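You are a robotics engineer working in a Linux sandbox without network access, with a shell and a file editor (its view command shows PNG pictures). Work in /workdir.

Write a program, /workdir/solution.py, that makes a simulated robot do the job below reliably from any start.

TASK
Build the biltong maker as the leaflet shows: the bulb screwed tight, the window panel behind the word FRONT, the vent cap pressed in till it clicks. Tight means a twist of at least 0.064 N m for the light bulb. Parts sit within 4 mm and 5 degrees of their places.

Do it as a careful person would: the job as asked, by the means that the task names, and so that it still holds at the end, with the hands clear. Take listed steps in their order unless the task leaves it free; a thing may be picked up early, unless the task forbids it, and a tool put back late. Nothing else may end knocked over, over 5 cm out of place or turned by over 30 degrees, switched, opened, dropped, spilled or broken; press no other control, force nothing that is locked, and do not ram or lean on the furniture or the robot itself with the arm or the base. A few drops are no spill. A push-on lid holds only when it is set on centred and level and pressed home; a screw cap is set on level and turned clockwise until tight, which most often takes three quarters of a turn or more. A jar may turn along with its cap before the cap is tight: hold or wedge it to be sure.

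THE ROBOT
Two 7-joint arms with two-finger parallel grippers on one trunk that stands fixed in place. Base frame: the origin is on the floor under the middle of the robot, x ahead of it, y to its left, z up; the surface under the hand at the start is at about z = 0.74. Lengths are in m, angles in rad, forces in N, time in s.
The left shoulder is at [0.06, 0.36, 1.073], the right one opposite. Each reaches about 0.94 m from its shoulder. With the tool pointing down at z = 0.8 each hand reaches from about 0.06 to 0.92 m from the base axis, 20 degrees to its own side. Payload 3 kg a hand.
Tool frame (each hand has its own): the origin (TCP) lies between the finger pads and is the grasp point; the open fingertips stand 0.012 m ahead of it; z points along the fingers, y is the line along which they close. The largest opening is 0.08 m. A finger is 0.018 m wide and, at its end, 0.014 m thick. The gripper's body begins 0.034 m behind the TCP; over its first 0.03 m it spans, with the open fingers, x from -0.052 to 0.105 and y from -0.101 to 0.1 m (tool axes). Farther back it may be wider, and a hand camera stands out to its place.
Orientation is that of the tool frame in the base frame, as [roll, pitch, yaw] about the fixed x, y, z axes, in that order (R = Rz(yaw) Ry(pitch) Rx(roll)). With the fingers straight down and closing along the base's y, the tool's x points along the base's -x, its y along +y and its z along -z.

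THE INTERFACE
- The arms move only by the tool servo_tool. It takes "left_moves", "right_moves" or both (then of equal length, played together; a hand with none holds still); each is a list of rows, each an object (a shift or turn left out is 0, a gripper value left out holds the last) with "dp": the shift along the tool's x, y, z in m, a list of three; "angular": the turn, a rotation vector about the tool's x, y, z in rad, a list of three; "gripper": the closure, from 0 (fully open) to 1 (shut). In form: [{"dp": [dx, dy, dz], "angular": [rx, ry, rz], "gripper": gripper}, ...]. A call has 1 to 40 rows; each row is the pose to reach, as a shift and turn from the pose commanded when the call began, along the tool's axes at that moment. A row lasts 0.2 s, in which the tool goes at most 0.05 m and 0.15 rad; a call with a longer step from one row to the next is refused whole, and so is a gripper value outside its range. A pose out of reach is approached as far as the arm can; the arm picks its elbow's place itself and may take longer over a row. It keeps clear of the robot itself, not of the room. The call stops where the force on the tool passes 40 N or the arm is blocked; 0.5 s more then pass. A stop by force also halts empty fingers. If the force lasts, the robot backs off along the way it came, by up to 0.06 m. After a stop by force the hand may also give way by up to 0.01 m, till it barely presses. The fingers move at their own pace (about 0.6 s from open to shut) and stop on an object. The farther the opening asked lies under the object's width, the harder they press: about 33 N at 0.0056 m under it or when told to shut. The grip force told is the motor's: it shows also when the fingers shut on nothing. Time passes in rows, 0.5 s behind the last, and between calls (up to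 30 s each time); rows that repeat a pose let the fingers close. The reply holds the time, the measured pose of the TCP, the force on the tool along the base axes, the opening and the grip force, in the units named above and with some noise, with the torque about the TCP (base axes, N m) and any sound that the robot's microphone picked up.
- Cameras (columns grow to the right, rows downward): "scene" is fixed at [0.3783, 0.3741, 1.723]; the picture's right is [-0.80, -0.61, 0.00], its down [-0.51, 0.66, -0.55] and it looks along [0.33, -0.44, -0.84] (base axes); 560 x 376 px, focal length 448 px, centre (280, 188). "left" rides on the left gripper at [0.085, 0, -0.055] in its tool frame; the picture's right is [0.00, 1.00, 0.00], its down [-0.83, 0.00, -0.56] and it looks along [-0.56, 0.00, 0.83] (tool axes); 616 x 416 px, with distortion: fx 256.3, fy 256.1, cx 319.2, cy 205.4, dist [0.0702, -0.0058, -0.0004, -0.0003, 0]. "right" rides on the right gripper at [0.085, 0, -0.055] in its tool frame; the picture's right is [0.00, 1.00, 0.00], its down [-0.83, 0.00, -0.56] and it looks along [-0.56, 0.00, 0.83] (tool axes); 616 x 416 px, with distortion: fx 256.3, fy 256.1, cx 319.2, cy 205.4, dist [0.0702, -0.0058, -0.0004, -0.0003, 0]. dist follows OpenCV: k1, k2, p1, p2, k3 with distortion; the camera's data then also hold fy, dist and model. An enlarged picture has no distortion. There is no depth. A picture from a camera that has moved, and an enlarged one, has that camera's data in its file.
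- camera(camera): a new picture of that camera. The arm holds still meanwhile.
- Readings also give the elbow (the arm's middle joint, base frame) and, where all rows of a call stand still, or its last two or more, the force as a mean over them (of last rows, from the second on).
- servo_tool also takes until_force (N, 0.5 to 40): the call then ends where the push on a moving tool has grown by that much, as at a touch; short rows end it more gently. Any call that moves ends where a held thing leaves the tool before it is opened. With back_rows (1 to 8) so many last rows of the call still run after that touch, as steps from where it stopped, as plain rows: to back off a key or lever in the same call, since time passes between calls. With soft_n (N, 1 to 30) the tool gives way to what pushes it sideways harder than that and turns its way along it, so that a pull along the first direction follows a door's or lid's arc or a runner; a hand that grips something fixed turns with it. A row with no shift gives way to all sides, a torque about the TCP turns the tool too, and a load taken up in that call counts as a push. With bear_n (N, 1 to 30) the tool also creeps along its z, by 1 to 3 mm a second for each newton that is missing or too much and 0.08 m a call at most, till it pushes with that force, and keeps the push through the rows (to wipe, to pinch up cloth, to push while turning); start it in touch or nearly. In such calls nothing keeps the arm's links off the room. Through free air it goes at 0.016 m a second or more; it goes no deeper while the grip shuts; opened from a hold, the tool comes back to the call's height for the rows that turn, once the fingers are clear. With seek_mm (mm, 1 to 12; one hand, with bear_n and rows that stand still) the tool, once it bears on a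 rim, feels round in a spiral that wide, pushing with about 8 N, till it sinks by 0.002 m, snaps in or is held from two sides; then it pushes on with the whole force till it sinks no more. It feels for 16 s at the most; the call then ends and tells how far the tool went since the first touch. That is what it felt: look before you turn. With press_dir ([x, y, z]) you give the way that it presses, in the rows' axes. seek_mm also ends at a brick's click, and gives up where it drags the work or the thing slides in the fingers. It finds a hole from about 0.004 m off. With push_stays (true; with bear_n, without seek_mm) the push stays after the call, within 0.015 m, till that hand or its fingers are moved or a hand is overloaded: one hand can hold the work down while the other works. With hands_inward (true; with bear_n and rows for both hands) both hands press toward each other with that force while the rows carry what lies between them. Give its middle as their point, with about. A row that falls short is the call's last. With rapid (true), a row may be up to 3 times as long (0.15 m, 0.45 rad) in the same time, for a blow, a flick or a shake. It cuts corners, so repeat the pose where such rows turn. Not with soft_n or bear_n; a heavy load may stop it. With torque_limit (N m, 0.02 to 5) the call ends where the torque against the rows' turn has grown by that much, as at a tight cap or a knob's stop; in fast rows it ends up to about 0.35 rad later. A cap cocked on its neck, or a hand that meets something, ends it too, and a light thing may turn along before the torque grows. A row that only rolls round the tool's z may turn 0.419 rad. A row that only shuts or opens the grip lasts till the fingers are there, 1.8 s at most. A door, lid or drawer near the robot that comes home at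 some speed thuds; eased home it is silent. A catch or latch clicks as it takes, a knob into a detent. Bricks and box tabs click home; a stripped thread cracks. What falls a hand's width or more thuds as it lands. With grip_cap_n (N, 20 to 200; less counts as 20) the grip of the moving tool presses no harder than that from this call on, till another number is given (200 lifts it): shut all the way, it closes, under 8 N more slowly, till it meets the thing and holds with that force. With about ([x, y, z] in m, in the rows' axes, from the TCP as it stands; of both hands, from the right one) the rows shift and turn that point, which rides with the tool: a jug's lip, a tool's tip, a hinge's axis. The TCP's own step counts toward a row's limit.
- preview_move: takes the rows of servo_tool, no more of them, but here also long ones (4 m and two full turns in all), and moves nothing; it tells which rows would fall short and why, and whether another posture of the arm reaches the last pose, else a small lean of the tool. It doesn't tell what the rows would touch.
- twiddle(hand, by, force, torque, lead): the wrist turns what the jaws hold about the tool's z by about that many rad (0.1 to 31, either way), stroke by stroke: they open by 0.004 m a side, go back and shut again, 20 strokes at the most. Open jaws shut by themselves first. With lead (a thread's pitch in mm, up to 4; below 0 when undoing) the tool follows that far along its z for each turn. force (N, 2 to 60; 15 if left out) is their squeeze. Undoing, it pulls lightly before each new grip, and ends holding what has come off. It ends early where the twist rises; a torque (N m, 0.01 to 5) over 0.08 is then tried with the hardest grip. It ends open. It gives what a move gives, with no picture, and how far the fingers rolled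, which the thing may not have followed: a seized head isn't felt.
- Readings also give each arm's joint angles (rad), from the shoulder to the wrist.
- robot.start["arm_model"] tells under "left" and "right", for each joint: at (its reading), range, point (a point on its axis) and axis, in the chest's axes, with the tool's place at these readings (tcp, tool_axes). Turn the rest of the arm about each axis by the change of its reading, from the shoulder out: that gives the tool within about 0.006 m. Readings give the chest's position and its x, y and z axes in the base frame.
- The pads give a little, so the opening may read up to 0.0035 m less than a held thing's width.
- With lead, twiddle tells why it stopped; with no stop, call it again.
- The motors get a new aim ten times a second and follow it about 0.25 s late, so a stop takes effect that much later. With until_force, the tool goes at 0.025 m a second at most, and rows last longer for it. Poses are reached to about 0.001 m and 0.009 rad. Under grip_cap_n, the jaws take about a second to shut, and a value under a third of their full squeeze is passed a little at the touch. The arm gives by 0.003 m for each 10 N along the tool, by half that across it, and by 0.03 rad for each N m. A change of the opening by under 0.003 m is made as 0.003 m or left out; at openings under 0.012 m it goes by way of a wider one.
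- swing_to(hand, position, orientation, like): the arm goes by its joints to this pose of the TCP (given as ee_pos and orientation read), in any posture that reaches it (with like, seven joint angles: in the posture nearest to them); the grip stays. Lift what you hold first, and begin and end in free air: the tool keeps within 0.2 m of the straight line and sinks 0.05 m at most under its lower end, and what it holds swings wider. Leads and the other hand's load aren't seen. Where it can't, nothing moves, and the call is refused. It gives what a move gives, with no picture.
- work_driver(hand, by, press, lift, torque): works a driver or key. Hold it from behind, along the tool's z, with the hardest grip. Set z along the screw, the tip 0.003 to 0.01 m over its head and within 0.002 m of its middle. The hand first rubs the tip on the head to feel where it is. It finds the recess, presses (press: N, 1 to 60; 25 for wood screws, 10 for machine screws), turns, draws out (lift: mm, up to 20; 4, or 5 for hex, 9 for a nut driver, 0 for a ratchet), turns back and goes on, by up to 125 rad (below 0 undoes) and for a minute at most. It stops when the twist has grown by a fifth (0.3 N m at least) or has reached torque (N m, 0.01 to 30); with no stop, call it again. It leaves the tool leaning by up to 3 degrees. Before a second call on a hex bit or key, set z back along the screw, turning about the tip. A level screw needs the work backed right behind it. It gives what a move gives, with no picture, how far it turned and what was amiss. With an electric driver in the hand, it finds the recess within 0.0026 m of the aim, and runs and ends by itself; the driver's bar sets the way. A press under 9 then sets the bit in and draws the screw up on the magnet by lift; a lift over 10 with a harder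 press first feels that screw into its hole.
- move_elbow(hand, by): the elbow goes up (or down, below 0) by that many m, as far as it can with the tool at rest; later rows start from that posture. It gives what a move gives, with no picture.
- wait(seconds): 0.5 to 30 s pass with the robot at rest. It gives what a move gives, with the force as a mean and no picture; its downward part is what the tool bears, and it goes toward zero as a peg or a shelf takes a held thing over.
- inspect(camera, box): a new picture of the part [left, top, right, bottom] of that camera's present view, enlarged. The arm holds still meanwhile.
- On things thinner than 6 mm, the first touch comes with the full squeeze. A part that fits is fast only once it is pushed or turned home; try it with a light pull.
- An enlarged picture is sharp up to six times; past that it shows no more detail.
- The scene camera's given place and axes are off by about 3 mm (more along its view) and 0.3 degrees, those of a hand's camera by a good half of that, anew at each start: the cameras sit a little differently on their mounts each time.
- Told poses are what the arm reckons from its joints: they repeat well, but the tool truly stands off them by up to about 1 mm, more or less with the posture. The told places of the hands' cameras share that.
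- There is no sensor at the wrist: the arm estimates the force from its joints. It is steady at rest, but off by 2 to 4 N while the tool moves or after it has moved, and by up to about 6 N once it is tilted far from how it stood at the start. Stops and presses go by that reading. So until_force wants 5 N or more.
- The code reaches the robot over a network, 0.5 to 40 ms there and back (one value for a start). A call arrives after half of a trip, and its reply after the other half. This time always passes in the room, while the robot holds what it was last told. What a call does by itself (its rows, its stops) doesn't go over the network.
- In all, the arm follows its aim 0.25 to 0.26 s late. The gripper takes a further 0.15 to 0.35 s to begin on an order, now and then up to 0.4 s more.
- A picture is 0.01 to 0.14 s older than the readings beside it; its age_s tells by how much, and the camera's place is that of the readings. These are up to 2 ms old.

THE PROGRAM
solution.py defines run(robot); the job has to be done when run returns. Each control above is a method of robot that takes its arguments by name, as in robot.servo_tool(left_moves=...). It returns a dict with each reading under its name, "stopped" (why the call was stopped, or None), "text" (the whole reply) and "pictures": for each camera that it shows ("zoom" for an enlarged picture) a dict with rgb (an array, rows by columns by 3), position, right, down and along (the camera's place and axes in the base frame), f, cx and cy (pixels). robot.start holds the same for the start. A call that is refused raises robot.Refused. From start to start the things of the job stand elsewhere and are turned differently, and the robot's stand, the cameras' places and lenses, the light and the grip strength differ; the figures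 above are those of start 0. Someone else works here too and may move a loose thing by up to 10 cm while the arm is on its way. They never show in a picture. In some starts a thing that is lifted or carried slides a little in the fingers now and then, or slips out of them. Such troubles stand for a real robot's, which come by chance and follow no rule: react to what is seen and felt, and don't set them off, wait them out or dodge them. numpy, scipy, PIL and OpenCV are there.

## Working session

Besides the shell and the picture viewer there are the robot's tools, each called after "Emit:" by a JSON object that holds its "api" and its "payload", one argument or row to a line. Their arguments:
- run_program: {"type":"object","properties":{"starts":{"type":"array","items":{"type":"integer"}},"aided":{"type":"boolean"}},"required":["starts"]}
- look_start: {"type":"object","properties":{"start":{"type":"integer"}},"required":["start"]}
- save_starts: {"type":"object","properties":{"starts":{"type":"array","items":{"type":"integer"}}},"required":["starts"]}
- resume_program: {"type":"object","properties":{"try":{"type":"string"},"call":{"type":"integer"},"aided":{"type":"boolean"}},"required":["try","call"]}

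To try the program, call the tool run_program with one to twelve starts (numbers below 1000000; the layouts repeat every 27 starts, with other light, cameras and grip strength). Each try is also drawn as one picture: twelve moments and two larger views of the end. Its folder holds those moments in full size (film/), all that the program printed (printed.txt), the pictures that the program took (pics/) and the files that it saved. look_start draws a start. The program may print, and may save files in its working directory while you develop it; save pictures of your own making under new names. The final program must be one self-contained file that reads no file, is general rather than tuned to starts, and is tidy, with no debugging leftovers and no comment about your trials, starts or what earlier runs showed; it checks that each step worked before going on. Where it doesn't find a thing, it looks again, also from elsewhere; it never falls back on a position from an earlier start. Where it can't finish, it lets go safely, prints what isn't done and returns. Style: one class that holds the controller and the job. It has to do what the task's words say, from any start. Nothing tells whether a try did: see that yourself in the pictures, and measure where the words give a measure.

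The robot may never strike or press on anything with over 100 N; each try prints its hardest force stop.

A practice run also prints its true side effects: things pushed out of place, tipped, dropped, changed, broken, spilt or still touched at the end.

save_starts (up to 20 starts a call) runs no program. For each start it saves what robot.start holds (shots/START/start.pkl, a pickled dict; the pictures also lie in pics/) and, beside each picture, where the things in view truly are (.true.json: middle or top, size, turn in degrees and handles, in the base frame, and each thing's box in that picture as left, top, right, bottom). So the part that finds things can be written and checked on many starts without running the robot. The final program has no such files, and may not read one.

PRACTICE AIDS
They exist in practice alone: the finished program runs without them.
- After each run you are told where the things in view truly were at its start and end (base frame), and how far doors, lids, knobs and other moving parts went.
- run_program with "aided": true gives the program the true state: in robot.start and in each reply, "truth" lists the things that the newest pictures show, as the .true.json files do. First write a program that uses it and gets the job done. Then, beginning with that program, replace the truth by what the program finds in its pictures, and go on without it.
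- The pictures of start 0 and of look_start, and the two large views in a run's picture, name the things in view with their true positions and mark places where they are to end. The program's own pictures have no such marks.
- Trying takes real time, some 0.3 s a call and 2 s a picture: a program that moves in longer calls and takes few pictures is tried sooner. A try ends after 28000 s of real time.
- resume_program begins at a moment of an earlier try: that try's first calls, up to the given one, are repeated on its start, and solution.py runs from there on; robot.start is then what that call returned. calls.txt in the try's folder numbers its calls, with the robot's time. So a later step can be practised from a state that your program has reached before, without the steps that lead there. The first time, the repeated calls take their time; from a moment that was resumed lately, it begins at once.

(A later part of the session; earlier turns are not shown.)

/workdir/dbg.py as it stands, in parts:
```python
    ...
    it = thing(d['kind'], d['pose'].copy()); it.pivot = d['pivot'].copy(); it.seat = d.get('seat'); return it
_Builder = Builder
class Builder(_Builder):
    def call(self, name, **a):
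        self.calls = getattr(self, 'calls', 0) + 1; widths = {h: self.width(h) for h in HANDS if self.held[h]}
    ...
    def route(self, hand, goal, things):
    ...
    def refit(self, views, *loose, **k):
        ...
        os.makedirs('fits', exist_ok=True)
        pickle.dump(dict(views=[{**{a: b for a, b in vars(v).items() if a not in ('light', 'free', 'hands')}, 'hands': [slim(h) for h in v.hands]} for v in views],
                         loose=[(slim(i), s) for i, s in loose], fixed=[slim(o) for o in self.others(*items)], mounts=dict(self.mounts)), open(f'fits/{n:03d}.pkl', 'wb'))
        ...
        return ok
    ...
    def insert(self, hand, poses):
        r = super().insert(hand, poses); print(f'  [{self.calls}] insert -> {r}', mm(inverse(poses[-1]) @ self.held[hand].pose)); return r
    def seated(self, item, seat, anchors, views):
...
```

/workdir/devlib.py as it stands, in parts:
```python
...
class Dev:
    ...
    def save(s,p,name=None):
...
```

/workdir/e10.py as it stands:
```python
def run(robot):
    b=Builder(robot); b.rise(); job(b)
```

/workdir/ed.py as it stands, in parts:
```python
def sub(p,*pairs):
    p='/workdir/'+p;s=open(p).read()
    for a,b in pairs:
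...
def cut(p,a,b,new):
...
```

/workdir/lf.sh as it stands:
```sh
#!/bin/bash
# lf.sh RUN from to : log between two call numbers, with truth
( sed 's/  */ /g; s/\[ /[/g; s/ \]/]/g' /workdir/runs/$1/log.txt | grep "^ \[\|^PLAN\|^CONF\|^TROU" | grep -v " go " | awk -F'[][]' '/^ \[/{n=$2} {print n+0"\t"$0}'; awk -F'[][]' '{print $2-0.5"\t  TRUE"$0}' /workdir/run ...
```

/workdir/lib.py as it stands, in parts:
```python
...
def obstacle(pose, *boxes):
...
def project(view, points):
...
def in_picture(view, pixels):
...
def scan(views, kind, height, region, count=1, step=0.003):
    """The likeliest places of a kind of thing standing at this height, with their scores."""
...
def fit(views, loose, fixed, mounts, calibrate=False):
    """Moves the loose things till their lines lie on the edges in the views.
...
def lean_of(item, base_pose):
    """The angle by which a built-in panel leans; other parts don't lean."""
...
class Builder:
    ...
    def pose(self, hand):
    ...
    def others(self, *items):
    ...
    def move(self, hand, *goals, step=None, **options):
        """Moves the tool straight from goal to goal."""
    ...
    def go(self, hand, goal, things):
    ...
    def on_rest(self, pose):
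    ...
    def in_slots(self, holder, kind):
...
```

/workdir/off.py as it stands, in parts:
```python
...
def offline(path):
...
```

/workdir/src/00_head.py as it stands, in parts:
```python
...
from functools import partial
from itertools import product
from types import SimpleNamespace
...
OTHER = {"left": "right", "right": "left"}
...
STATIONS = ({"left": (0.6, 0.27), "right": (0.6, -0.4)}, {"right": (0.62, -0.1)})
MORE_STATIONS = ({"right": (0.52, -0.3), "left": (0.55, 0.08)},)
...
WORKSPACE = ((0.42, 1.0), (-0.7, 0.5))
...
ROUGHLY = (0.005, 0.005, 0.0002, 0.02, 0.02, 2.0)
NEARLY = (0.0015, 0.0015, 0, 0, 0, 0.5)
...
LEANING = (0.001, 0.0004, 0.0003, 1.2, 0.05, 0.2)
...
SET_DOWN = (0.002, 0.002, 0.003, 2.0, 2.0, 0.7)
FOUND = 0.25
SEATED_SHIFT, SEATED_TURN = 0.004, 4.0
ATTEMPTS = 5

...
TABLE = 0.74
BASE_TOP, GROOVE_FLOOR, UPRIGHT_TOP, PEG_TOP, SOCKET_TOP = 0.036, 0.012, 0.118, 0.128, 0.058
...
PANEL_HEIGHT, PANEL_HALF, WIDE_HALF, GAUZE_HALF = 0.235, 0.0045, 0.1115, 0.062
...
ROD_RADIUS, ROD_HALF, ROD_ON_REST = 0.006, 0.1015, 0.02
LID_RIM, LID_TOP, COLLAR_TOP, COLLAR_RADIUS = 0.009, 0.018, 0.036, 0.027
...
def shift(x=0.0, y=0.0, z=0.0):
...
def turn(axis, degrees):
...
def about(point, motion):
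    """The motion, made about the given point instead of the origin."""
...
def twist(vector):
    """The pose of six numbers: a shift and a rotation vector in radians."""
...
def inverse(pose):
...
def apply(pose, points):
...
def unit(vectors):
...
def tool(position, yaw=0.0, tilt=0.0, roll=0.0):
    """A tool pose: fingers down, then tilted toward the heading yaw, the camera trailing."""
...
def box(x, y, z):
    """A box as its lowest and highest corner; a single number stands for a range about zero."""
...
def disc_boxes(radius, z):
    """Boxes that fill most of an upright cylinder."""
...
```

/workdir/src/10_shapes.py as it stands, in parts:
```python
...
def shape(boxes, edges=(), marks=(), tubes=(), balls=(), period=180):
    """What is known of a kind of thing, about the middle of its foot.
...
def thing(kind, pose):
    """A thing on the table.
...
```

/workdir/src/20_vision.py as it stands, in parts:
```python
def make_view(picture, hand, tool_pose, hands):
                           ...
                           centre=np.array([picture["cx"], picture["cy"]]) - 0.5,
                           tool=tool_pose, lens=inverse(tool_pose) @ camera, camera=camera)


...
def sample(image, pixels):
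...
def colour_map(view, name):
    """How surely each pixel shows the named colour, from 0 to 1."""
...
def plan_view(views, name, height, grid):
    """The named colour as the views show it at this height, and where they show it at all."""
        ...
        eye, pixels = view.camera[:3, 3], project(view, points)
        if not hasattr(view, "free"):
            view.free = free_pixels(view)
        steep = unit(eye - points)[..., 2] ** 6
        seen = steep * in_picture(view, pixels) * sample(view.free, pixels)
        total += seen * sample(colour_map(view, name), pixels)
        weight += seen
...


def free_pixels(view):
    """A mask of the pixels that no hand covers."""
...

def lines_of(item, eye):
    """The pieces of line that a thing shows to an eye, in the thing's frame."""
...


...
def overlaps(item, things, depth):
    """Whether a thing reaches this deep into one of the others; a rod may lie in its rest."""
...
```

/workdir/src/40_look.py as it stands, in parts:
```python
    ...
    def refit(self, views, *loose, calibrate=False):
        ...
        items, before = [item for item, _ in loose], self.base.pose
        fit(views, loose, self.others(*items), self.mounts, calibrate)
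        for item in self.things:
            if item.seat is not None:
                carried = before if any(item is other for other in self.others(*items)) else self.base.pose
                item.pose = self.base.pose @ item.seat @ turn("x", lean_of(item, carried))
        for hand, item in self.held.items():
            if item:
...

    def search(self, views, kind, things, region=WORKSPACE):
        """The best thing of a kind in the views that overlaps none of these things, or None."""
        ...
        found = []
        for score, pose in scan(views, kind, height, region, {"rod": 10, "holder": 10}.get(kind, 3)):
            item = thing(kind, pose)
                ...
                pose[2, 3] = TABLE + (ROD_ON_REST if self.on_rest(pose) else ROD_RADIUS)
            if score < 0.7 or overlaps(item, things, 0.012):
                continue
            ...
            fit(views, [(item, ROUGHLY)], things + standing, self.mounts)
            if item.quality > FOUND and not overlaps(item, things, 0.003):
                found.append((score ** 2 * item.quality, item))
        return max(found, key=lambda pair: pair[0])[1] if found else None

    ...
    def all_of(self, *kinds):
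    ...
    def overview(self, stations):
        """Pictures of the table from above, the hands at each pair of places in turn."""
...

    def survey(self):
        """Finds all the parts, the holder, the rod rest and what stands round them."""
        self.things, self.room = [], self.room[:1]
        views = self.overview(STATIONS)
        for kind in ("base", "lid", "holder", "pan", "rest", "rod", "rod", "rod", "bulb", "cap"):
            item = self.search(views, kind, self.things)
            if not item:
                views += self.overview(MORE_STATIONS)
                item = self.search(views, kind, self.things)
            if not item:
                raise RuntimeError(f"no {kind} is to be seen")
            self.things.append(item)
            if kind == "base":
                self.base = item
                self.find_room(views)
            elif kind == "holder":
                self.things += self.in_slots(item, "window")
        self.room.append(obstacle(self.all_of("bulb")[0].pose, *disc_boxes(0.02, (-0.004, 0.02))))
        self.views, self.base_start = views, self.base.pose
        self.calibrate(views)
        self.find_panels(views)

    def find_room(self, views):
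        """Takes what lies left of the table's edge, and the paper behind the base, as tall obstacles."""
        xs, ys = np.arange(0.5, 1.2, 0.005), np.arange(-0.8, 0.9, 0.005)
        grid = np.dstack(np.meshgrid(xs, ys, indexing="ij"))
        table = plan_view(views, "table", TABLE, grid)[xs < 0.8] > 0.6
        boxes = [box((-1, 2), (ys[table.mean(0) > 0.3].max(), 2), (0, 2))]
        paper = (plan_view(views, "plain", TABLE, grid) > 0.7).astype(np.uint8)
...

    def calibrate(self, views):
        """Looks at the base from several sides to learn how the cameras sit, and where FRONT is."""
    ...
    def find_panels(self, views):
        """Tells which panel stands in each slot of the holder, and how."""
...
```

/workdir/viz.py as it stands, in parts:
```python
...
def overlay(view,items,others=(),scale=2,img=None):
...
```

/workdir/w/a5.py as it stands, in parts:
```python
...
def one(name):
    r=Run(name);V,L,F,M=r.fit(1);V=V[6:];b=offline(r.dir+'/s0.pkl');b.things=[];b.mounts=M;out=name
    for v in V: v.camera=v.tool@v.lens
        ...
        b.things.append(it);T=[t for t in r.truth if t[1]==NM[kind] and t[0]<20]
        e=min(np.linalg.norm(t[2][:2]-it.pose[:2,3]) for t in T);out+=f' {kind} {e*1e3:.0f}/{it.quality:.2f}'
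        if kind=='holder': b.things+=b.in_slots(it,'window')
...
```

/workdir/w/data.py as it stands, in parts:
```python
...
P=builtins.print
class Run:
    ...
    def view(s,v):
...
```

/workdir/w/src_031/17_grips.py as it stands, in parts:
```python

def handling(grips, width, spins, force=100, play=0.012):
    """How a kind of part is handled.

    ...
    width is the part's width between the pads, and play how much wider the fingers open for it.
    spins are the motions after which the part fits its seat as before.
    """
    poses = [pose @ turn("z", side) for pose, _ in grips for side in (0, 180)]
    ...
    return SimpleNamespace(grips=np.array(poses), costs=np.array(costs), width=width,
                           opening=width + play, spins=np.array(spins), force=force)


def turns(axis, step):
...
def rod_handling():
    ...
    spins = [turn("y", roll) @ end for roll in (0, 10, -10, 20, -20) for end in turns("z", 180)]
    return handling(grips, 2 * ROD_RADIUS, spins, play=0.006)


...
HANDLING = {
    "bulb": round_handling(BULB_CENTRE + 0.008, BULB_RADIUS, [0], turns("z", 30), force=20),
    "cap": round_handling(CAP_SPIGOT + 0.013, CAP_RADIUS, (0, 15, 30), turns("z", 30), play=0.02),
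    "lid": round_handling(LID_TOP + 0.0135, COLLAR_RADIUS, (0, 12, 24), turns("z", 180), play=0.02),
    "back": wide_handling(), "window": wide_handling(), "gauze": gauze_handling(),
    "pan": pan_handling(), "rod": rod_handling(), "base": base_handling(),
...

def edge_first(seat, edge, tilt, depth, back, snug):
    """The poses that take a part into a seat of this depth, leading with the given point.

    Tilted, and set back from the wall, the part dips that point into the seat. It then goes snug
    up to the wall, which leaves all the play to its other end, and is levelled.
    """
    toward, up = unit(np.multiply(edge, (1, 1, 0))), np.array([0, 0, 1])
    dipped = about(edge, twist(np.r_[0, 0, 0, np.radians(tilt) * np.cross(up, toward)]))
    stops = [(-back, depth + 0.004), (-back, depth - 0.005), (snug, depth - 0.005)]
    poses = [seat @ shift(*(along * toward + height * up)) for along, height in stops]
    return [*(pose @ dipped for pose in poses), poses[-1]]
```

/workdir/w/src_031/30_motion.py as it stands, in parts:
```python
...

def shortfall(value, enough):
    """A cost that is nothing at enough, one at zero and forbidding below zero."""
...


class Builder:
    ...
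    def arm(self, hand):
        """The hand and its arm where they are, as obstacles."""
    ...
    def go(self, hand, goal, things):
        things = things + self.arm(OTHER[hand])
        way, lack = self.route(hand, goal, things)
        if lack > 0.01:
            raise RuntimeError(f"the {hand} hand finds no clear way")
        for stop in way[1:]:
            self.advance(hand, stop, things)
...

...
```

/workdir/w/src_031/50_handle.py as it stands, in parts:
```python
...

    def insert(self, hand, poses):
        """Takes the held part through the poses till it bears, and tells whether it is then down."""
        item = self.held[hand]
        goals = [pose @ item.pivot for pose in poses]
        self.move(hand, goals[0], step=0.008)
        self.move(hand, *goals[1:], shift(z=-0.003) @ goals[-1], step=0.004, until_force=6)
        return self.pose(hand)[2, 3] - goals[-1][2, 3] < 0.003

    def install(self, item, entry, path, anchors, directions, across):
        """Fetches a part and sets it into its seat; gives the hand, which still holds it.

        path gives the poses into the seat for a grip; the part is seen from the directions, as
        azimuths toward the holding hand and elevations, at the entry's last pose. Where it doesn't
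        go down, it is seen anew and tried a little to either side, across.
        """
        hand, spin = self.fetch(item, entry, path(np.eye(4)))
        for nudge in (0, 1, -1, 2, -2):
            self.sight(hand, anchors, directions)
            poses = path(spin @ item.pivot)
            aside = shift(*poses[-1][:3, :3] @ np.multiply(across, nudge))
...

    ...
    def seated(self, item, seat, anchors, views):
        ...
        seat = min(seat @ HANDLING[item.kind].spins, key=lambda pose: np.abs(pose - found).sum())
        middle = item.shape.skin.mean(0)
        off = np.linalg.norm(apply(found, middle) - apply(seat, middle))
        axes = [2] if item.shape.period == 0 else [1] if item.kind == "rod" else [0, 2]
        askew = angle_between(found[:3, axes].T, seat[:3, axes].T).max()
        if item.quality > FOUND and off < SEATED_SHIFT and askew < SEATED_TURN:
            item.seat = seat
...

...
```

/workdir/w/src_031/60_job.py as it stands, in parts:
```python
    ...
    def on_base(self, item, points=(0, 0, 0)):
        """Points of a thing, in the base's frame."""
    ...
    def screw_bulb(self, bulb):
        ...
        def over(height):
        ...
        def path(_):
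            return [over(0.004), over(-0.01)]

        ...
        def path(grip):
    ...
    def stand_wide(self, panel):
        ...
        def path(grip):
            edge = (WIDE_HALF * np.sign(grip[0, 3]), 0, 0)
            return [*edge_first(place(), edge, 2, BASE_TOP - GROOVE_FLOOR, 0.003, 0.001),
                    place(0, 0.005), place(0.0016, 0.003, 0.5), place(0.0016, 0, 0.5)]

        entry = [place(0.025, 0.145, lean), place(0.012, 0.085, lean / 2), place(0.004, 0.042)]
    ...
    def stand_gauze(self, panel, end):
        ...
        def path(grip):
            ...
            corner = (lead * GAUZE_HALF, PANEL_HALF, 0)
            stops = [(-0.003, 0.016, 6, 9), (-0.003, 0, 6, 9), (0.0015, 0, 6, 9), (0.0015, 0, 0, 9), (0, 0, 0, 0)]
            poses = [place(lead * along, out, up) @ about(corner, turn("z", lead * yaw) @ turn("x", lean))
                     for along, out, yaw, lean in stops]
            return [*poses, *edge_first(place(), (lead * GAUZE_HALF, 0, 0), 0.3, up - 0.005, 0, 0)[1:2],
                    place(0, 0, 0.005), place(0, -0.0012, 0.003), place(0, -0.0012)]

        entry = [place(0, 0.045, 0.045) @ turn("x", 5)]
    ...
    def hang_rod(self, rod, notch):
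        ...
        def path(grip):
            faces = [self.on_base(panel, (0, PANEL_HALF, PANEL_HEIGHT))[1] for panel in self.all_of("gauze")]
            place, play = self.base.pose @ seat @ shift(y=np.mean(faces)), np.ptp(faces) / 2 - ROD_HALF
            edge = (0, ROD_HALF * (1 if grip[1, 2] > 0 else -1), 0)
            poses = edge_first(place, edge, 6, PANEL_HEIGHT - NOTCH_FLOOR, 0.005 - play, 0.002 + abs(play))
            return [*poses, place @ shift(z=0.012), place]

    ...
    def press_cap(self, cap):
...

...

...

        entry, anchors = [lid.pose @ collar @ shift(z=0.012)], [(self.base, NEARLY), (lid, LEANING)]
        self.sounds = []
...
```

```bash
cd /workdir && cp -r src w/src_032pre && cat > w/edit1.py <<'EOF'
import sys; sys.path.insert(0,'/workdir')
from ed import *
sub('src/00_head.py',
 ("from itertools import product","from itertools import groupby, product"),
 ("SEATED_SHIFT, SEATED_TURN = 0.004, 4.0\n","SEATED_SHIFT, SEATED_TURN = np.array([0.004, 0.004, 0.0025]), 4.0\n"))
sub('src/40_look.py',
 ("""        fit(views, loose, self.others(*items), self.mounts, calibrate)
        for item in self.things:
            if item.seat is not None:
                carried = before if any(item is other for other in self.others(*items)) else self.base.pose
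                item.pose = self.base.pose @ item.seat @ turn("x", lean_of(item, carried))
""","""        for item in items:
            if item.seat is not None:
                item.pose = before @ item.seat @ turn("x", lean_of(item, before))
        fit(views, loose, self.others(*items), self.mounts, calibrate)
        for item in self.others(*items):
            if item.seat is not None:
                item.pose = self.base.pose @ inverse(before) @ item.pose
"""))
cut('src/50_handle.py','    def insert(self, hand, poses):','    def install(', '''    def insert(self, hand, poses):
        """Takes the held part through the poses till it bears, and tells whether it is then down.

        On its way down it stops at a light touch; sideways it may push a little harder.
        """
        def sinking(leg):
            way = leg[1][:3, 3] - leg[0][:3, 3]
            return -way[2] > np.linalg.norm(way[:2])

        item = self.held[hand]
        goals = [pose @ item.pivot for pose in (*poses, shift(z=-0.003) @ poses[-1])]
        self.move(hand, goals[0], step=0.008)
        for downward, legs in groupby(zip(goals, goals[1:]), sinking):
            stops = [end for _, end in legs]
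            if not self.move(hand, *stops, step=0.004, until_force=6 if downward else 12):
                break
        return self.pose(hand)[2, 3] - goals[-2][2, 3] < HANDLING[item.kind].drop

''')
sub('src/50_handle.py',
 ("""        middle = item.shape.skin.mean(0)
        off = np.linalg.norm(apply(found, middle) - apply(seat, middle))
""","""        off = np.abs(found[:3, 3] - seat[:3, 3]) / (1, 2 if item.kind == "rod" else 1, 1)
"""),
 ("if item.quality > FOUND and off < SEATED_SHIFT and askew < SEATED_TURN:","if item.quality > FOUND and (off < SEATED_SHIFT).all() and askew < SEATED_TURN:"))
sub('src/17_grips.py',
 ("def handling(grips, width, spins, force=100, play=0.012):","def handling(grips, width, spins, force=100, play=0.012, drop=0.003):"),
 ("    spins are the motions after which the part fits its seat as before.\n","    spins are the motions after which the part fits its seat as before, and drop is the height\n    over its seat from which it may be let go.\n"),
 ("spins=np.array(spins), force=force)","spins=np.array(spins), force=force, drop=drop)"),
 ("spins, play=0.006)","spins, play=0.006, drop=0.007)"),
 ("turns(\"z\", 30), force=20)","turns(\"z\", 30), force=20, drop=0.006)"))
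cut('src/17_grips.py','def edge_first(',None,'''def edge_first(seat, edge, tilt, depth, back, snug):
    """The poses that take a part into a seat of this depth, leading with the given point.

    Tilted, and set back from the wall, the part dips that point into the seat. It then goes snug
    up to the wall, which leaves all the play to its other end, and is levelled.
    """
    toward, up = unit(np.multiply(edge, (1, 1, 0))), np.array([0, 0, 1])
    dipped = about(edge, twist(np.r_[0, 0, 0, np.radians(tilt) * np.cross(up, toward)]))
    stops = [(-back, depth + 0.004), (-back, depth - 0.005), (snug, depth - 0.005)]
    poses = [seat @ shift(*(along * toward + height * up)) for along, height in stops]
    return [*(pose @ dipped for pose in poses), poses[-1]]


def swaying(rim, across=0.0025, along=0.0):
    """Poses that sink slowly past the one at the rim of a seat, swaying so as to drop into it."""
    angles = np.arange(0, 12 * np.pi, np.pi / 2 if along else np.pi)
    heights = np.linspace(0.002, -0.0025, len(angles))
    return [shift(z=height) @ rim @ shift(along * np.sin(angle), across * np.cos(angle))
            for angle, height in zip(angles, heights)]
''')
sub('src/60_job.py',
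 ("""            return [*edge_first(place(), edge, 2, BASE_TOP - GROOVE_FLOOR, 0.003, 0.001),
                    place(0, 0.005), place(0.0016, 0.003, 0.5), place(0.0016, 0, 0.5)]
""","""            over, *inside = edge_first(place(), edge, 2, BASE_TOP - GROOVE_FLOOR, 0.003, 0.001)
            return [over, *swaying(shift(z=-0.004) @ over), *inside,
                    place(0, 0.005), place(0.0016, 0.003, 0.5), place(0.0016, 0, 0.5)]
"""),
 ("(0.0015, 0, 0, 9), (0, 0, 0, 0)]","(0.0015, 0, 0, 9), (0, 0, 0, 9)]"),
 ("""            return [*poses, *edge_first(place(), (lead * GAUZE_HALF, 0, 0), 0.3, up - 0.005, 0, 0)[1:2],
                    place(0, 0, 0.005), place(0, -0.0012, 0.003), place(0, -0.0012)]
""","""            return [*poses, *swaying(shift(z=-0.0045) @ poses[-1]), place(0, 0, up - 0.009) @ turn("x", 6),
                    place(0, 0, up - 0.011), place(0, 0, 0.005), place(0, -0.0012, 0.003), place(0, -0.0012)]
"""),
 ("""            faces = [self.on_base(panel, (0, PANEL_HALF, PANEL_HEIGHT))[1] for panel in self.all_of("gauze")]
            place, play = self.base.pose @ seat @ shift(y=np.mean(faces)), np.ptp(faces) / 2 - ROD_HALF
""","""            faces = [self.on_base(panel, (0, PANEL_HALF, PANEL_HEIGHT))[1] for panel in self.all_of("gauze")]
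            place, play = self.base.pose @ seat @ shift(y=np.mean(faces)), np.ptp(faces) / 2 - ROD_HALF
            pushed_back = np.sign(faces) * np.maximum(np.abs(faces), ROD_HALF)
            final = self.base.pose @ seat @ shift(y=pushed_back.mean())
"""),
 ("return [*poses, place @ shift(z=0.012), place]","return [*poses, final @ shift(z=0.015), final]"),
 ("[(self.base, NEARLY), (lid, LEANING)]","[(self.base, NEARLY), (lid, NEARLY)]"))
EOF
python3 w/edit1.py && ./build.sh e10.py && grep -n "def install" -A18 src/50_handle.py
```

```text
142:    def install(self, item, entry, path, anchors, directions, across):
143-        """Fetches a part and sets it into its seat; gives the hand, which still holds it.
144-
145-        path gives the poses into the seat for a grip; the part is seen from the directions, as
146-        azimuths toward the holding hand and elevations, at the entry's last pose. Where it doesn't
147-        go down, it is seen anew and tried a little to either side, across.
148-        """
149-        hand, spin = self.fetch(item, entry, path(np.eye(4)))
150-        for nudge in (0, 1, -1, 2, -2):
151-            self.sight(hand, anchors, directions)
152-            poses = path(spin @ item.pivot)
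153-            aside = shift(*poses[-1][:3, :3] @ np.multiply(across, nudge))
154-            if self.insert(hand, [aside @ pose @ spin for pose in poses]):
155-                return hand
156-            rise = shift(z=poses[0][2, 3] - item.pose[2, 3])
157-            self.move(hand, rise @ self.pose(hand), entry[-1] @ spin @ item.pivot, step=0.006)
158-        raise RuntimeError(f"the {item.kind} doesn't go into its seat")
159-
160-    def confirm(self, hand, item, seat, anchors):
```

```bash
cd /workdir && for r in runs/031_start*; do echo "$r"; grep -B2 -A4 "insert ->" $r/log.txt | awk '/twiddle/{if(!d)print last; d=1; print} /insert ->/{last=$0}' | sed 's/  */ /g' | cut -c1-250 | head -4; done; ./lf.sh 031_start54 62 95
```

```text
runs/031_start54
 [88] insert -> True [ 0.4 -0.9 -0.2]mm [-0.53 -0.02 -0.05]deg
 [89] twiddle right: STOP=None F=[-1.2, 0.6, -0.9] w=0.0653 ['fingers rolled: 17.453', 'strokes: 7']
 [90] twiddle right: STOP=the twist at the wrist rose to the torque asked for F=[-0.5, -0.2, -1.6] w=0.0651 ['fingers rolled: 1.309', 'strokes: 3', 'stopped: the twist at the wrist rose to the torque asked for']
runs/031_start55
 [58] insert -> True [-0.5 -0.2 0.5]mm [ 0.03 -0.01 0.03]deg
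 [59] twiddle left: STOP=the twist at the wrist rose to the torque asked for F=[-1.2, -0.4, 0.4] w=0.0662 ['fingers rolled: 18.884', 'strokes: 8', 'stopped: the twist at the wrist rose to the torque asked for']
runs/031_start56
 [74] insert -> True [-0.3 0.2 -0.5]mm [ 0.1 -0.1 0.08]deg
 [75] twiddle right: STOP=None F=[-0.8, -0.9, 1.5] w=0.0647 ['fingers rolled: 17.453', 'strokes: 7']
 [76] twiddle right: STOP=the twist at the wrist rose to the torque asked for F=[-1.1, 1.1, 1.6] w=0.0651 ['fingers rolled: 1.117', 'strokes: 3', 'stopped: the twist at the wrist rose to the torque asked for']
runs/031_start57
 [58] insert -> True [ 0.1 -0.1 -0. ]mm [-0.19 -0.16 0.28]deg
 [59] twiddle right: STOP=None F=[0.2, 0.7, 1.6] w=0.0648 ['fingers rolled: 17.453', 'strokes: 7']
 [60] twiddle right: STOP=the twist at the wrist rose to the torque asked for F=[0.7, 0.3, 0.5] w=0.0651 ['fingers rolled: 1.117', 'strokes: 3', 'stopped: the twist at the wrist rose to the torque asked for']
runs/031_start58
 [102] insert -> True [-0.6 -0.1 -0.9]mm [-0.03 -0.22 0. ]deg
 [103] twiddle right: STOP=None F=[-0.9, -0.2, -0.7] w=0.0651 ['fingers rolled: 17.279', 'strokes: 7']
 [104] twiddle right: STOP=the twist at the wrist rose to the torque asked for F=[-0.3, -2.0, -1.4] w=0.066 ['fingers rolled: 1.518', 'strokes: 3', 'stopped: the twist at the wrist rose to the torque asked for']
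runs/031_start59
 [61] insert -> True [ 0.3 -0.3 -0.4]mm [ 0.38 -0.07 0.17]deg
 [62] twiddle right: STOP=None F=[0.7, 0.6, -0.8] w=0.0651 ['fingers rolled: 17.453', 'strokes: 7']
 [63] twiddle right: STOP=the twist at the wrist rose to the torque asked for F=[-0.1, 0.4, 0.3] w=0.0653 ['fingers rolled: 1.117', 'strokes: 3', 'stopped: the twist at the wrist rose to the torque asked for']
runs/031_start60
 [90] insert -> True [ 0.2 -0.1 -0.5]mm [ 0.02 -0.03 0.08]deg
 [91] twiddle left: STOP=the twist at the wrist rose to the torque asked for F=[0.6, -1.3, -0.2] w=0.0661 ['fingers rolled: 18.448', 'strokes: 8', 'stopped: the twist at the wrist rose to the torque asked for']
runs/031_start61
 [88] insert -> True [-0.5 0. -0.2]mm [-0.02 -0. 0.11]deg
 [89] twiddle right: STOP=None F=[0.0, -0.9, 0.6] w=0.0653 ['fingers rolled: 17.104', 'strokes: 6']
 [90] twiddle right: STOP=the twist at the wrist rose to the torque asked for F=[-0.2, -0.8, -0.7] w=0.0653 ['fingers rolled: 1.553', 'strokes: 3', 'stopped: the twist at the wrist rose to the torque asked for']
  TRUE[66] light bulb [0.694, -0.122, 0.847] yaw -78.0 tilt 2
 [70] fit6 bulb [0.6946 -0.1235 0.8097] ypr [0.09 0.01 -0.02] q 0.40
 [70] fit6 base [0.6966 -0.1212 0.7391] ypr [0.14 -0.05 -0.04] q 0.43
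 [72] servo_tool right: STOP=row 7 (right hand):  F=[-2.2, 0.3, 0.9] w=0.0431 []
 [72] insert -> False [-0.3 0. 3.5]mm [0.02 0.06 -0.05]deg
  TRUE[74] light bulb [0.696, -0.12, 0.847] yaw -78.0 tilt 2
 [78] fit7 bulb [0.696 -0.122 0.8096] ypr [0.1 0.04 -0.04] q 0.48
 [78] fit7 base [0.6961 -0.1215 0.7392] ypr [0.1 -0.05 -0.06] q 0.43
 [80] servo_tool right: STOP=row 6 (right hand):  F=[-0.3, 0.9, -0.5] w=0.0433 []
 [80] insert -> False [0.5 -0.3 5.2]mm [-0.21 -0.19 -0.01]deg
  TRUE[82] light bulb [0.694, -0.119, 0.846] yaw -78.0 tilt 4
 [86] fit8 bulb [0.6959 -0.1212 0.8094] ypr [-0.02 -0.3 0.26] q 0.50
 [86] fit8 base [0.6964 -0.1217 0.7392] ypr [0.08 -0.05 -0.08] q 0.42
 [88] insert -> True [0.4 -0.9 -0.2]mm [-0.53 -0.02 -0.05]deg
 [89] twiddle right: STOP=None F=[-1.2, 0.6, -0.9] w=0.0653 ['fingers rolled: 17.453', 'strokes: 7']
 [90] twiddle right: STOP=the twist at the wrist rose to the torque asked for F=[-0.5, -0.2, -1.6] w=0.0651 ['fingers rolled: 1.30
  TRUE[93] light bulb [0.695, -0.12, 0.815] yaw -78.0 tilt 0
 [94] fit9 bulb [0.696 -0.122 0.779] ypr [0.08 -0.38 0.22] q 0.59
 [94] fit9 base [0.6956 -0.1221 0.7394] ypr [0.16 -0.05 -0.07] q 0.42
CONFIRM bulb True [0.4 0.1 0.6]mm [0.29 -0.33 -0.08]deg q 0.59
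PLAN pan cost 0.00 right [50, 0, 18, -90, 0, 0] spin 180 cpu 0.1
```

```bash
cd /workdir && cat > w/edit2.py <<'EOF'
import sys; sys.path.insert(0,'/workdir')
from ed import *
sub('src/17_grips.py',
 ("force=20, drop=0.006)","force=20)"),
 ("    angles = np.arange(0, 12 * np.pi, np.pi / 2 if along else np.pi)\n","    angles = np.radians(np.arange(12) * (120 if along else 180))\n"))
sub('src/60_job.py',
 ("return [over(0.004), over(-0.01)]","return [over(0.004), *swaying(over(-0.005), 0.0015, 0.0015), over(-0.008), over(-0.01)]"))
sub('dbg.py',
 ("r = super().insert(hand, poses);","poses = [p @ INJECT(self, hand) for p in poses]; r = super().insert(hand, poses);"),
 ("_Builder = Builder\n","_Builder = Builder\ndef INJECT(b, hand): return np.eye(4)\n"))
EOF
python3 w/edit2.py && cd w && cat a.py 2>/dev/null | head -5; cat data.py; ls
```

```text
"all logged fits of a run, with their pictures"
import sys,pickle,glob,json,re
sys.path.insert(0,'/workdir')
from off import *
import viz
from PIL import Image
P=builtins.print
class Run:
    def __init__(s,name):
        s.dir='/workdir/runs/'+name;s.name=name;s.pics=sorted(glob.glob(s.dir+'/pics/*zoom.png'));s.cache={}
        s.log=open(s.dir+'/log.txt').read().split('\n');s.call={}
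        for l in s.log:
            m=re.match(r'\s*\[(\d+)\] fit(\d+) ',l)
            if m: s.call[int(m[2])]=int(m[1])
        s.truth=[]
        for l in open(s.dir+'/truth.txt'):
            m=re.match(r'\[(\d+)\] (.*) (\[.*\]) yaw (\S+) tilt (\S+)',l);s.truth.append((int(m[1]),m[2],np.array(eval(m[3])),float(m[4]),float(m[5])))
    def view(s,v):
        if v['n'] not in s.cache:
            rgb=np.array(Image.open(s.pics[v['n']-1]).convert('RGB'));s.cache[v['n']]=cv2.GaussianBlur(rgb.astype(np.float32),(0,0),0.6)+8
        w=SimpleNamespace(**v);w.light=s.cache[v['n']];w.hands=[fat(h) for h in v['hands']];return w
    def fit(s,n):
        d=pickle.load(open(f'{s.dir}/fits/{n:03d}.pkl','rb'))
        return [s.view(v) for v in d['views']],[(fat(i),g) for i,g in d['loose']],[fat(o) for o in d['fixed']],d['mounts']
    def true(s,name,call):
        return [t for t in s.truth if t[1]==name and t[0]<=call][-1]
RUNS=[f'031_start{s}' for s in range(54,62)]
a.png
a1.py
a2.py
a3.py
a4.py
a5.py
all.sh
all.txt
all_out.txt
b.png
col.py
d1.txt
d2.txt
data.py
dry.py
edit1.py
edit2.py
ik.py
lay.py
lay2.py
links.py
mounts.pkl
ov27_0.png
ov27_1.png
ov27_2.png
ov27_3.png
ov33_0.png
ov33_1.png
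ov33_2.png
ov33_3.png
ov34_0.png
ov34_1.png
ov34_2.png
ov34_3.png
pv.py
refit.py
s1.txt
s2.txt
sim.py
src_030
src_031
src_032pre
t.py
t1.py
t2.py
t3.py
t4.py
t5.py
t6.py
t7.py
```

View /workdir/w/a.png

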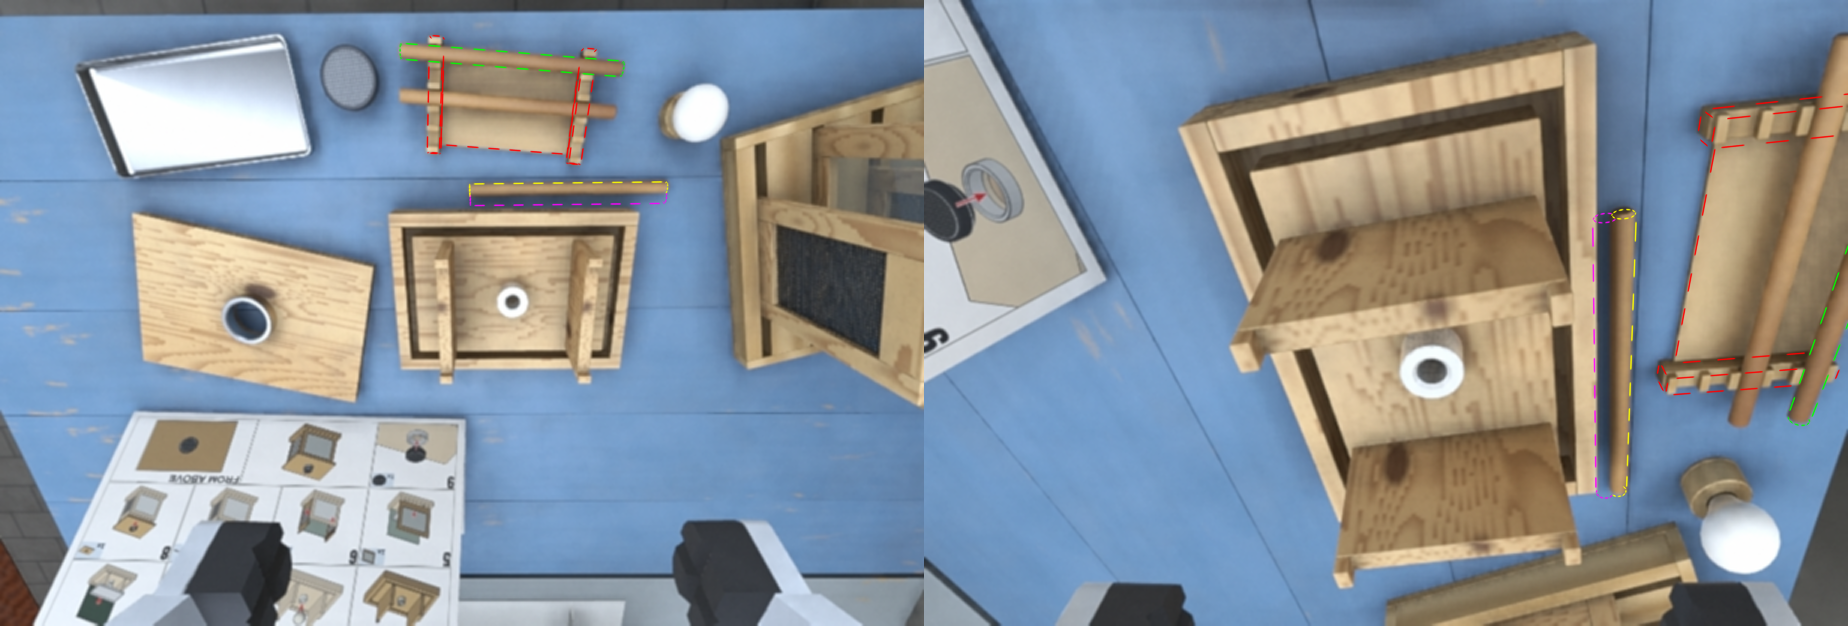

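```bash
cd /workdir && cat > w/edit3.py <<'EOF'
import sys; sys.path.insert(0,'/workdir')
from ed import *
sub('src/20_vision.py',
 ("tool=tool_pose, lens=inverse(tool_pose) @ camera, camera=camera)","tool=tool_pose, lens=inverse(tool_pose) @ camera, camera=camera, maps={})"),
 ("""        if not hasattr(view, "free"):
            view.free = free_pixels(view)
""","""        if "free" not in view.maps:
            view.maps["free"] = free_pixels(view)
        if name not in view.maps:
            view.maps[name] = colour_map(view, name)
"""),
 ("sample(view.free, pixels)","sample(view.maps[\"free\"], pixels)"),
 ("total += seen * sample(colour_map(view, name), pixels)","total += seen * sample(view.maps[name], pixels)"),
 ("def lines_of(item, eye):",'''def likeness(views, item):
    """How well the colours in the views suit a thing at its pose, from 0 to 1."""
    scores = []
    for name, points in item.shape.marks:
        spots = apply(item.pose, points)
        scores.append(0.1 + 0.9 * plan_view(views, name, spots[0, 2], spots[None, :, :2]).mean())
    return np.prod(scores) ** (1 / len(scores))


def lines_of(item, eye):'''))
sub('src/40_look.py',
 ("""            if item.quality > FOUND and not overlaps(item, things, 0.003):
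                found.append((score ** 2 * item.quality, item))
""","""            score = likeness(views, item)
            if score > LIKELY and item.quality > FOUND and not overlaps(item, things, 0.003):
                found.append((score ** 2 * item.quality, item))
"""),
 ("if score < 0.7 or overlaps","if score < LIKELY or overlaps"),
 ('{"rod": 10, "holder": 10}','{"rod": 20, "holder": 10}'))
sub('src/00_head.py',("FOUND = 0.25\n","FOUND, LIKELY = 0.25, 0.7\n"))
sub('src/30_motion.py',
 ("""        things = things + self.arm(OTHER[hand])
        way, lack = self.route(hand, goal, things)
""","""        things = things + self.arm(OTHER[hand])
        way, lack = self.route(hand, goal, things + [CLUTTER])
        if lack > 0:
            way, lack = self.route(hand, goal, things)
"""),
 ("def shortfall(value, enough):","CLUTTER = obstacle(np.eye(4), box((0.4, 2), 2, (0, TABLE + COLLAR_TOP)))\n\n\ndef shortfall(value, enough):"))
sub('dbg.py',("('light', 'free', 'hands')","('light', 'maps', 'hands')"))
sub('w/data.py',("w=SimpleNamespace(**v);","w=SimpleNamespace(**v);w.maps={};"))
sub('w/a5.py',("{it.quality:.2f}'","{it.quality:.2f}/{likeness(V,it):.2f}'"))
EOF
python3 w/edit3.py && ./build.sh e10.py && cd w && export OMP_NUM_THREADS=1 && time python3 a5.py
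```

```text
031_start54 base 2/0.72/0.91 lid 3/0.60/0.96 holder 3/0.57/0.76 pan 4/0.49/0.99 rest 4/0.33/0.94 rod 4/0.36/0.98 rod 2/0.33/0.99 rod 2/0.34/1.00 bulb 4/0.35/0.93 cap 2/0.42/1.00
031_start55 base 2/0.75/0.86 lid 2/0.60/0.91 holder 4/0.55/0.71 pan 1/0.68/0.99 rest 3/0.38/0.95 rod 2/0.42/0.99 rod 2/0.41/0.99 rod 1/0.40/0.98 bulb 2/0.52/0.99 cap 3/0.54/1.00
031_start56 base 2/0.70/0.90 lid 3/0.51/0.95 holder 1/0.63/0.79 pan 8/0.47/0.98 rest 2/0.39/0.90 rod 2/0.49/0.94 rod 0/0.36/0.97 rod 1/0.36/0.97 bulb 0/0.38/0.93 cap 4/0.37/0.98
031_start57 base 2/0.74/0.91 lid 3/0.65/0.90 holder 2/0.71/0.78 pan 4/0.50/1.00 rest 3/0.36/0.95 rod 2/0.50/0.99 rod 2/0.37/0.99 rod 3/0.35/1.00 bulb 2/0.47/0.91 cap 3/0.41/1.00
031_start58 base 1/0.70/0.86 lid 2/0.53/0.94 holder 31/0.43/0.75 pan 1/0.59/0.99 rest NONE rod 4/0.37/0.81 rod 4/0.27/0.89 rod NONE bulb 2/0.39/0.93 cap 2/0.41/0.86
031_start59 base 3/0.68/0.89 lid 4/0.59/0.95 holder 2/0.59/0.79 pan 8/0.60/1.00 rest NONE rod 3/0.36/1.00 rod 4/0.44/0.84 rod 4/0.38/0.88 bulb 3/0.60/0.95 cap 4/0.36/1.00
031_start60 base 3/0.71/0.87 lid 2/0.65/0.90 holder 36/0.49/0.77 pan 2/0.50/0.99 rest 2/0.37/0.85 rod 4/0.43/0.98 rod 3/0.40/0.97 rod 3/0.38/0.98 bulb 1/0.35/0.95 cap 5/0.36/0.98
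031_start61 base 1/0.71/0.90 lid 3/0.65/0.89 holder 2/0.59/0.71 pan 2/0.46/0.99 rest 2/0.34/0.75 rod 2/0.42/0.93 rod 1/0.36/0.94 rod 2/0.37/0.92 bulb 2/0.33/0.95 cap 2/0.36/1.00
real	0m16.885s
user	0m31.199s
sys	0m0.493s
```

```bash
cd /workdir/w && cat > a6.py <<'EOF'
from data import *
import off
NM={'base':'grooved base','lid':'vented lid','holder':'panel holder','pan':'drip pan','rest':'rod rest','rod':'hanging rod','bulb':'light bulb','cap':'vent cap'}
def one(name,kinds):
    r=Run(name);V,L,F,M=r.fit(1);V=V[6:];b=offline(r.dir+'/s0.pkl');known=b.things;b.mounts=M
    for v in V: v.camera=v.tool@v.lens
    for kind in kinds:
        things=[t for t in known if t.kind in('base','lid')+(('holder','pan') if kind!='holder' else ())];b.things=known
        T=[t for t in r.truth if t[1]==NM[kind] and t[0]<20];out=f'{name[-2:]} {kind}:'
        for score,pose in scan(V,kind,TABLE+{"bulb": 0.004, "rod": 0.013}.get(kind, 0),WORKSPACE,{'rod':20,'holder':10}.get(kind,3)):
            it=thing(kind,pose)
            if kind == "rod": pose[2, 3] = TABLE + (ROD_ON_REST if b.on_rest(pose) else ROD_RADIUS)
            if score<.65 or overlaps(it,things,.012): continue
            fit(V,[(it,ROUGHLY)],things+(b.in_slots(it,'window') if kind=='holder' else []),M)
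            e=min(np.linalg.norm(t[2][:2]-it.pose[:2,3]) for t in T);out+=f'  e{e*1e3:.0f} s{score:.2f} l{likeness(V,it):.2f} q{it.quality:.2f}'
            if e<.006 and kind!='rod' and 'x' not in out:
                out+=' x'+str([round(float(plan_view(V,n,apply(it.pose,p)[0,2],apply(it.pose,p)[None,:,:2]).mean()),2) for n,p in it.shape.marks])
        P(out)
for n in ('58','59','60'): one('031_start'+n,['holder','rest']+(['rod'] if n=='58' else []))
EOF
OMP_NUM_THREADS=1 python3 a6.py
```

```text
58 holder:  e21 s0.83 l0.81 q0.25  e29 s0.82 l0.75 q0.39  e5 s0.81 l0.69 q0.51 x[0.99, 0.67, 0.42]  e25 s0.79 l0.75 q0.25  e35 s0.78 l0.76 q0.30  e26 s0.78 l0.81 q0.21  e31 s0.77 l0.75 q0.32
58 rest:  e5 s0.97 l0.69 q0.40 x[0.87, 1.0, 0.23, 0.82]  e15 s0.93 l0.65 q0.21  e5 s0.93 l0.69 q0.35
58 rod:  e3 s0.96 l0.91 q0.30  e15 s0.93 l0.92 q0.17  e2 s0.93 l0.89 q0.39  e4 s0.92 l0.81 q0.37  e18 s0.87 l0.81 q0.12  e17 s0.87 l0.73 q0.13  e16 s0.85 l0.82 q0.14  e19 s0.84 l0.81 q0.18  e24 s0.84 l0.77 q0.11  e21 s0.84 l0.66 q0.12  e18 s0.82 l0.76 q0.17  e35 s0.80 l0.78 q0.11
59 holder:  e1 s0.89 l0.79 q0.58 x[0.99, 0.73, 0.62]  e2 s0.87 l0.79 q0.58  e2 s0.82 l0.79 q0.58  e22 s0.81 l0.76 q0.42  e26 s0.81 l0.79 q0.23  e2 s0.80 l0.80 q0.59  e31 s0.80 l0.77 q0.41
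59 rest:  e3 s0.94 l0.88 q0.37 x[1.0, 0.99, 0.95, 0.58]  e18 s0.90 l0.52 q0.22  e13 s0.89 l0.52 q0.24
60 holder:  e12 s0.81 l0.76 q0.31  e1 s0.79 l0.66 q0.60 x[0.98, 0.44, 0.53]  e49 s0.78 l0.76 q0.35  e11 s0.78 l0.76 q0.34
60 rest:  e7 s0.90 l0.77 q0.37  e21 s0.88 l0.71 q0.24  e5 s0.87 l0.84 q0.30 x[1.0, 0.7, 0.87, 0.77]
```

```bash
cd /workdir && cat > w/edit4.py <<'EOF'
import sys; sys.path.insert(0,'/workdir')
from ed import *
sub('src/40_look.py',
 ("""            if score > LIKELY and item.quality > FOUND and not overlaps(item, things, 0.003):
                found.append((score ** 2 * item.quality, item))
""","""            if score > ALIKE and item.quality > FOUND and not overlaps(item, things, 0.003):
                found.append((score * item.quality, item))
"""))
sub('src/00_head.py',("FOUND, LIKELY = 0.25, 0.7\n","FOUND, LIKELY, ALIKE = 0.25, 0.7, 0.55\n"))
cut('src/40_look.py','    def survey(self):','    def find_room(','''    def survey(self):
        """Finds all the parts, the holder, the rod rest and what stands round them."""
        self.things, self.room = [], self.room[:1]
        self.views = self.overview(STATIONS)
        self.base = self.discover("base")
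        self.find_room(self.views)
        self.discover("lid")
        holder = self.discover("holder")
        self.things += self.in_slots(holder, "window")
        self.calibrate(self.views)
        self.base_start = self.base.pose
        self.find_panels(self.views)
        for kind in ("pan", "rest", "rod", "rod", "rod", "cap"):
            self.discover(kind)
        self.room.append(obstacle(self.discover("bulb").pose, *disc_boxes(0.02, (-0.004, 0.02))))

    def discover(self, kind):
        """Adds a thing of this kind to those that are known, looking from elsewhere if need be."""
        item = self.search(self.views, kind, self.things)
        if not item:
            self.views += self.overview(MORE_STATIONS)
            item = self.search(self.views, kind, self.things)
        if not item:
            raise RuntimeError(f"no {kind} is to be seen")
        self.things.append(item)
        return item

''')
sub('w/a5.py',("b.mounts=M;",""),("v.camera=v.tool@v.lens","v.camera=v.tool@b.mounts[v.hand]@v.lens"))
EOF
python3 w/edit4.py && ./build.sh e10.py && cd w && export OMP_NUM_THREADS=1 && time python3 a5.py
```

```text
031_start54 base 1/0.73/0.91 lid 2/0.61/0.96 holder 2/0.68/0.72 pan 2/0.56/0.99 rest 2/0.39/0.96 rod 2/0.49/0.98 rod 2/0.38/0.99 rod 2/0.38/0.98 bulb 2/0.56/0.96 cap 1/0.40/1.00
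031_start55 base 1/0.78/0.86 lid 1/0.65/0.91 holder 1/0.68/0.69 pan 1/0.53/0.99 rest 1/0.38/0.96 rod 2/0.43/0.99 rod 1/0.41/0.98 rod 1/0.41/0.99 bulb 1/0.62/0.99 cap 1/0.56/1.00
031_start56 base 1/0.74/0.89 lid 2/0.59/0.94 holder 1/0.74/0.76 pan 3/0.50/1.00 rest 1/0.40/0.91 rod 1/0.52/0.95 rod 3/0.40/0.96 rod 3/0.39/0.97 bulb 0/0.61/0.94 cap 2/0.38/1.00
031_start57 base 2/0.75/0.91 lid 2/0.65/0.91 holder 2/0.74/0.76 pan 3/0.63/1.00 rest NONE rod 7/0.46/0.85 rod 5/0.35/0.88 rod 5/0.34/0.90 bulb 3/0.61/0.95 cap 2/0.40/1.00
031_start58 base 0/0.73/0.86 lid 1/0.57/0.95 holder 0/0.69/0.69 pan 2/0.55/0.99 rest 1/0.42/0.97 rod 1/0.48/0.99 rod 2/0.38/1.00 rod 2/0.36/0.99 bulb 0/0.65/0.95 cap 1/0.42/0.86
031_start59 base 0/0.69/0.89 lid 1/0.61/0.95 holder 1/0.62/0.78 pan 6/0.58/1.00 rest 1/0.37/0.88 rod 1/0.53/0.96 rod 2/0.41/0.99 rod 0/0.39/1.00 bulb 0/0.60/0.95 cap 1/0.36/1.00
031_start60 base 1/0.77/0.87 lid 1/0.70/0.91 holder 1/0.68/0.68 pan 1/0.56/0.99 rest 5/0.43/0.94 rod 2/0.47/0.98 rod 3/0.46/0.98 rod 3/0.43/0.98 bulb 0/0.61/0.98 cap 1/0.58/0.99
031_start61 base 1/0.73/0.90 lid 4/0.66/0.90 holder 1/0.62/0.73 pan 2/0.47/0.99 rest 0/0.36/0.71 rod 3/0.43/0.97 rod 2/0.37/0.99 rod 3/0.39/0.94 bulb 1/0.47/0.94 cap 1/0.37/1.00
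real	0m16.786s
user	0m31.615s
sys	0m0.336s
```

```bash
cd /workdir/w && sed -i 's/known=b.things;b.mounts=M/known=b.things;M=b.mounts/; s/v.camera=v.tool@v.lens/v.camera=v.tool@M[v.hand]@v.lens/; s/^for n in .*/for n in sys.argv[2:]: one("031_start"+n,sys.argv[1].split(","))/' a6.py && OMP_NUM_THREADS=1 python3 a6.py rest 57 61 54 55 56 58 59 60; cat > a7.py <<'EOF'
from data import *
r=Run('031_start57');V,L,F,M=r.fit(1);V=V[6:];b=offline(r.dir+'/s0.pkl');M=b.mounts
for v in V: v.camera=v.tool@M[v.hand]@v.lens
it=b.all_of('rest')[0]
ims=[]
for v in V:
    im=overlay(v,[it],[]);c=project(v,it.pose[:3,3]).astype(int)
    if in_picture(v,c): ims.append(cv2.resize(cv2.getRectSubPix(im,(300,250),tuple(map(float,c))),None,fx=2,fy=2))
Image.fromarray(np.hstack(ims)).save('a.png')
EOF
python3 a7.py
```

```text
57 rest:  e9 s0.95 l0.53 q0.41  e16 s0.94 l0.52 q0.27  e9 s0.94 l0.53 q0.40
61 rest:  e0 s0.86 l0.72 q0.36 x[1.0, 0.51, 0.8, 0.55]  e24 s0.84 l0.79 q0.16  e64 s0.83 l0.76 q0.11
54 rest:  e2 s0.95 l0.95 q0.39 x[1.0, 0.99, 1.0, 0.82]  e2 s0.93 l0.95 q0.39  e26 s0.92 l0.52 q0.18
55 rest:  e1 s0.95 l0.95 q0.38 x[1.0, 0.99, 0.99, 0.83]  e13 s0.92 l0.55 q0.24  e20 s0.92 l0.88 q0.18
56 rest:  e1 s0.91 l0.90 q0.40 x[1.0, 0.85, 0.99, 0.76]  e15 s0.90 l0.51 q0.25  e1 s0.88 l0.91 q0.39
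58 rest:  e1 s0.97 l0.97 q0.42 x[1.0, 1.0, 1.0, 0.9]  e1 s0.94 l0.97 q0.42  e12 s0.94 l0.94 q0.27
59 rest:  e1 s0.95 l0.87 q0.37 x[1.0, 0.99, 0.95, 0.58]  e2 s0.89 l0.92 q0.35  e22 s0.89 l0.52 q0.19
60 rest:  e5 s0.94 l0.95 q0.43 x[1.0, 0.99, 0.98, 0.81]  e24 s0.90 l0.88 q0.22  e27 s0.90 l0.87 q0.20
```

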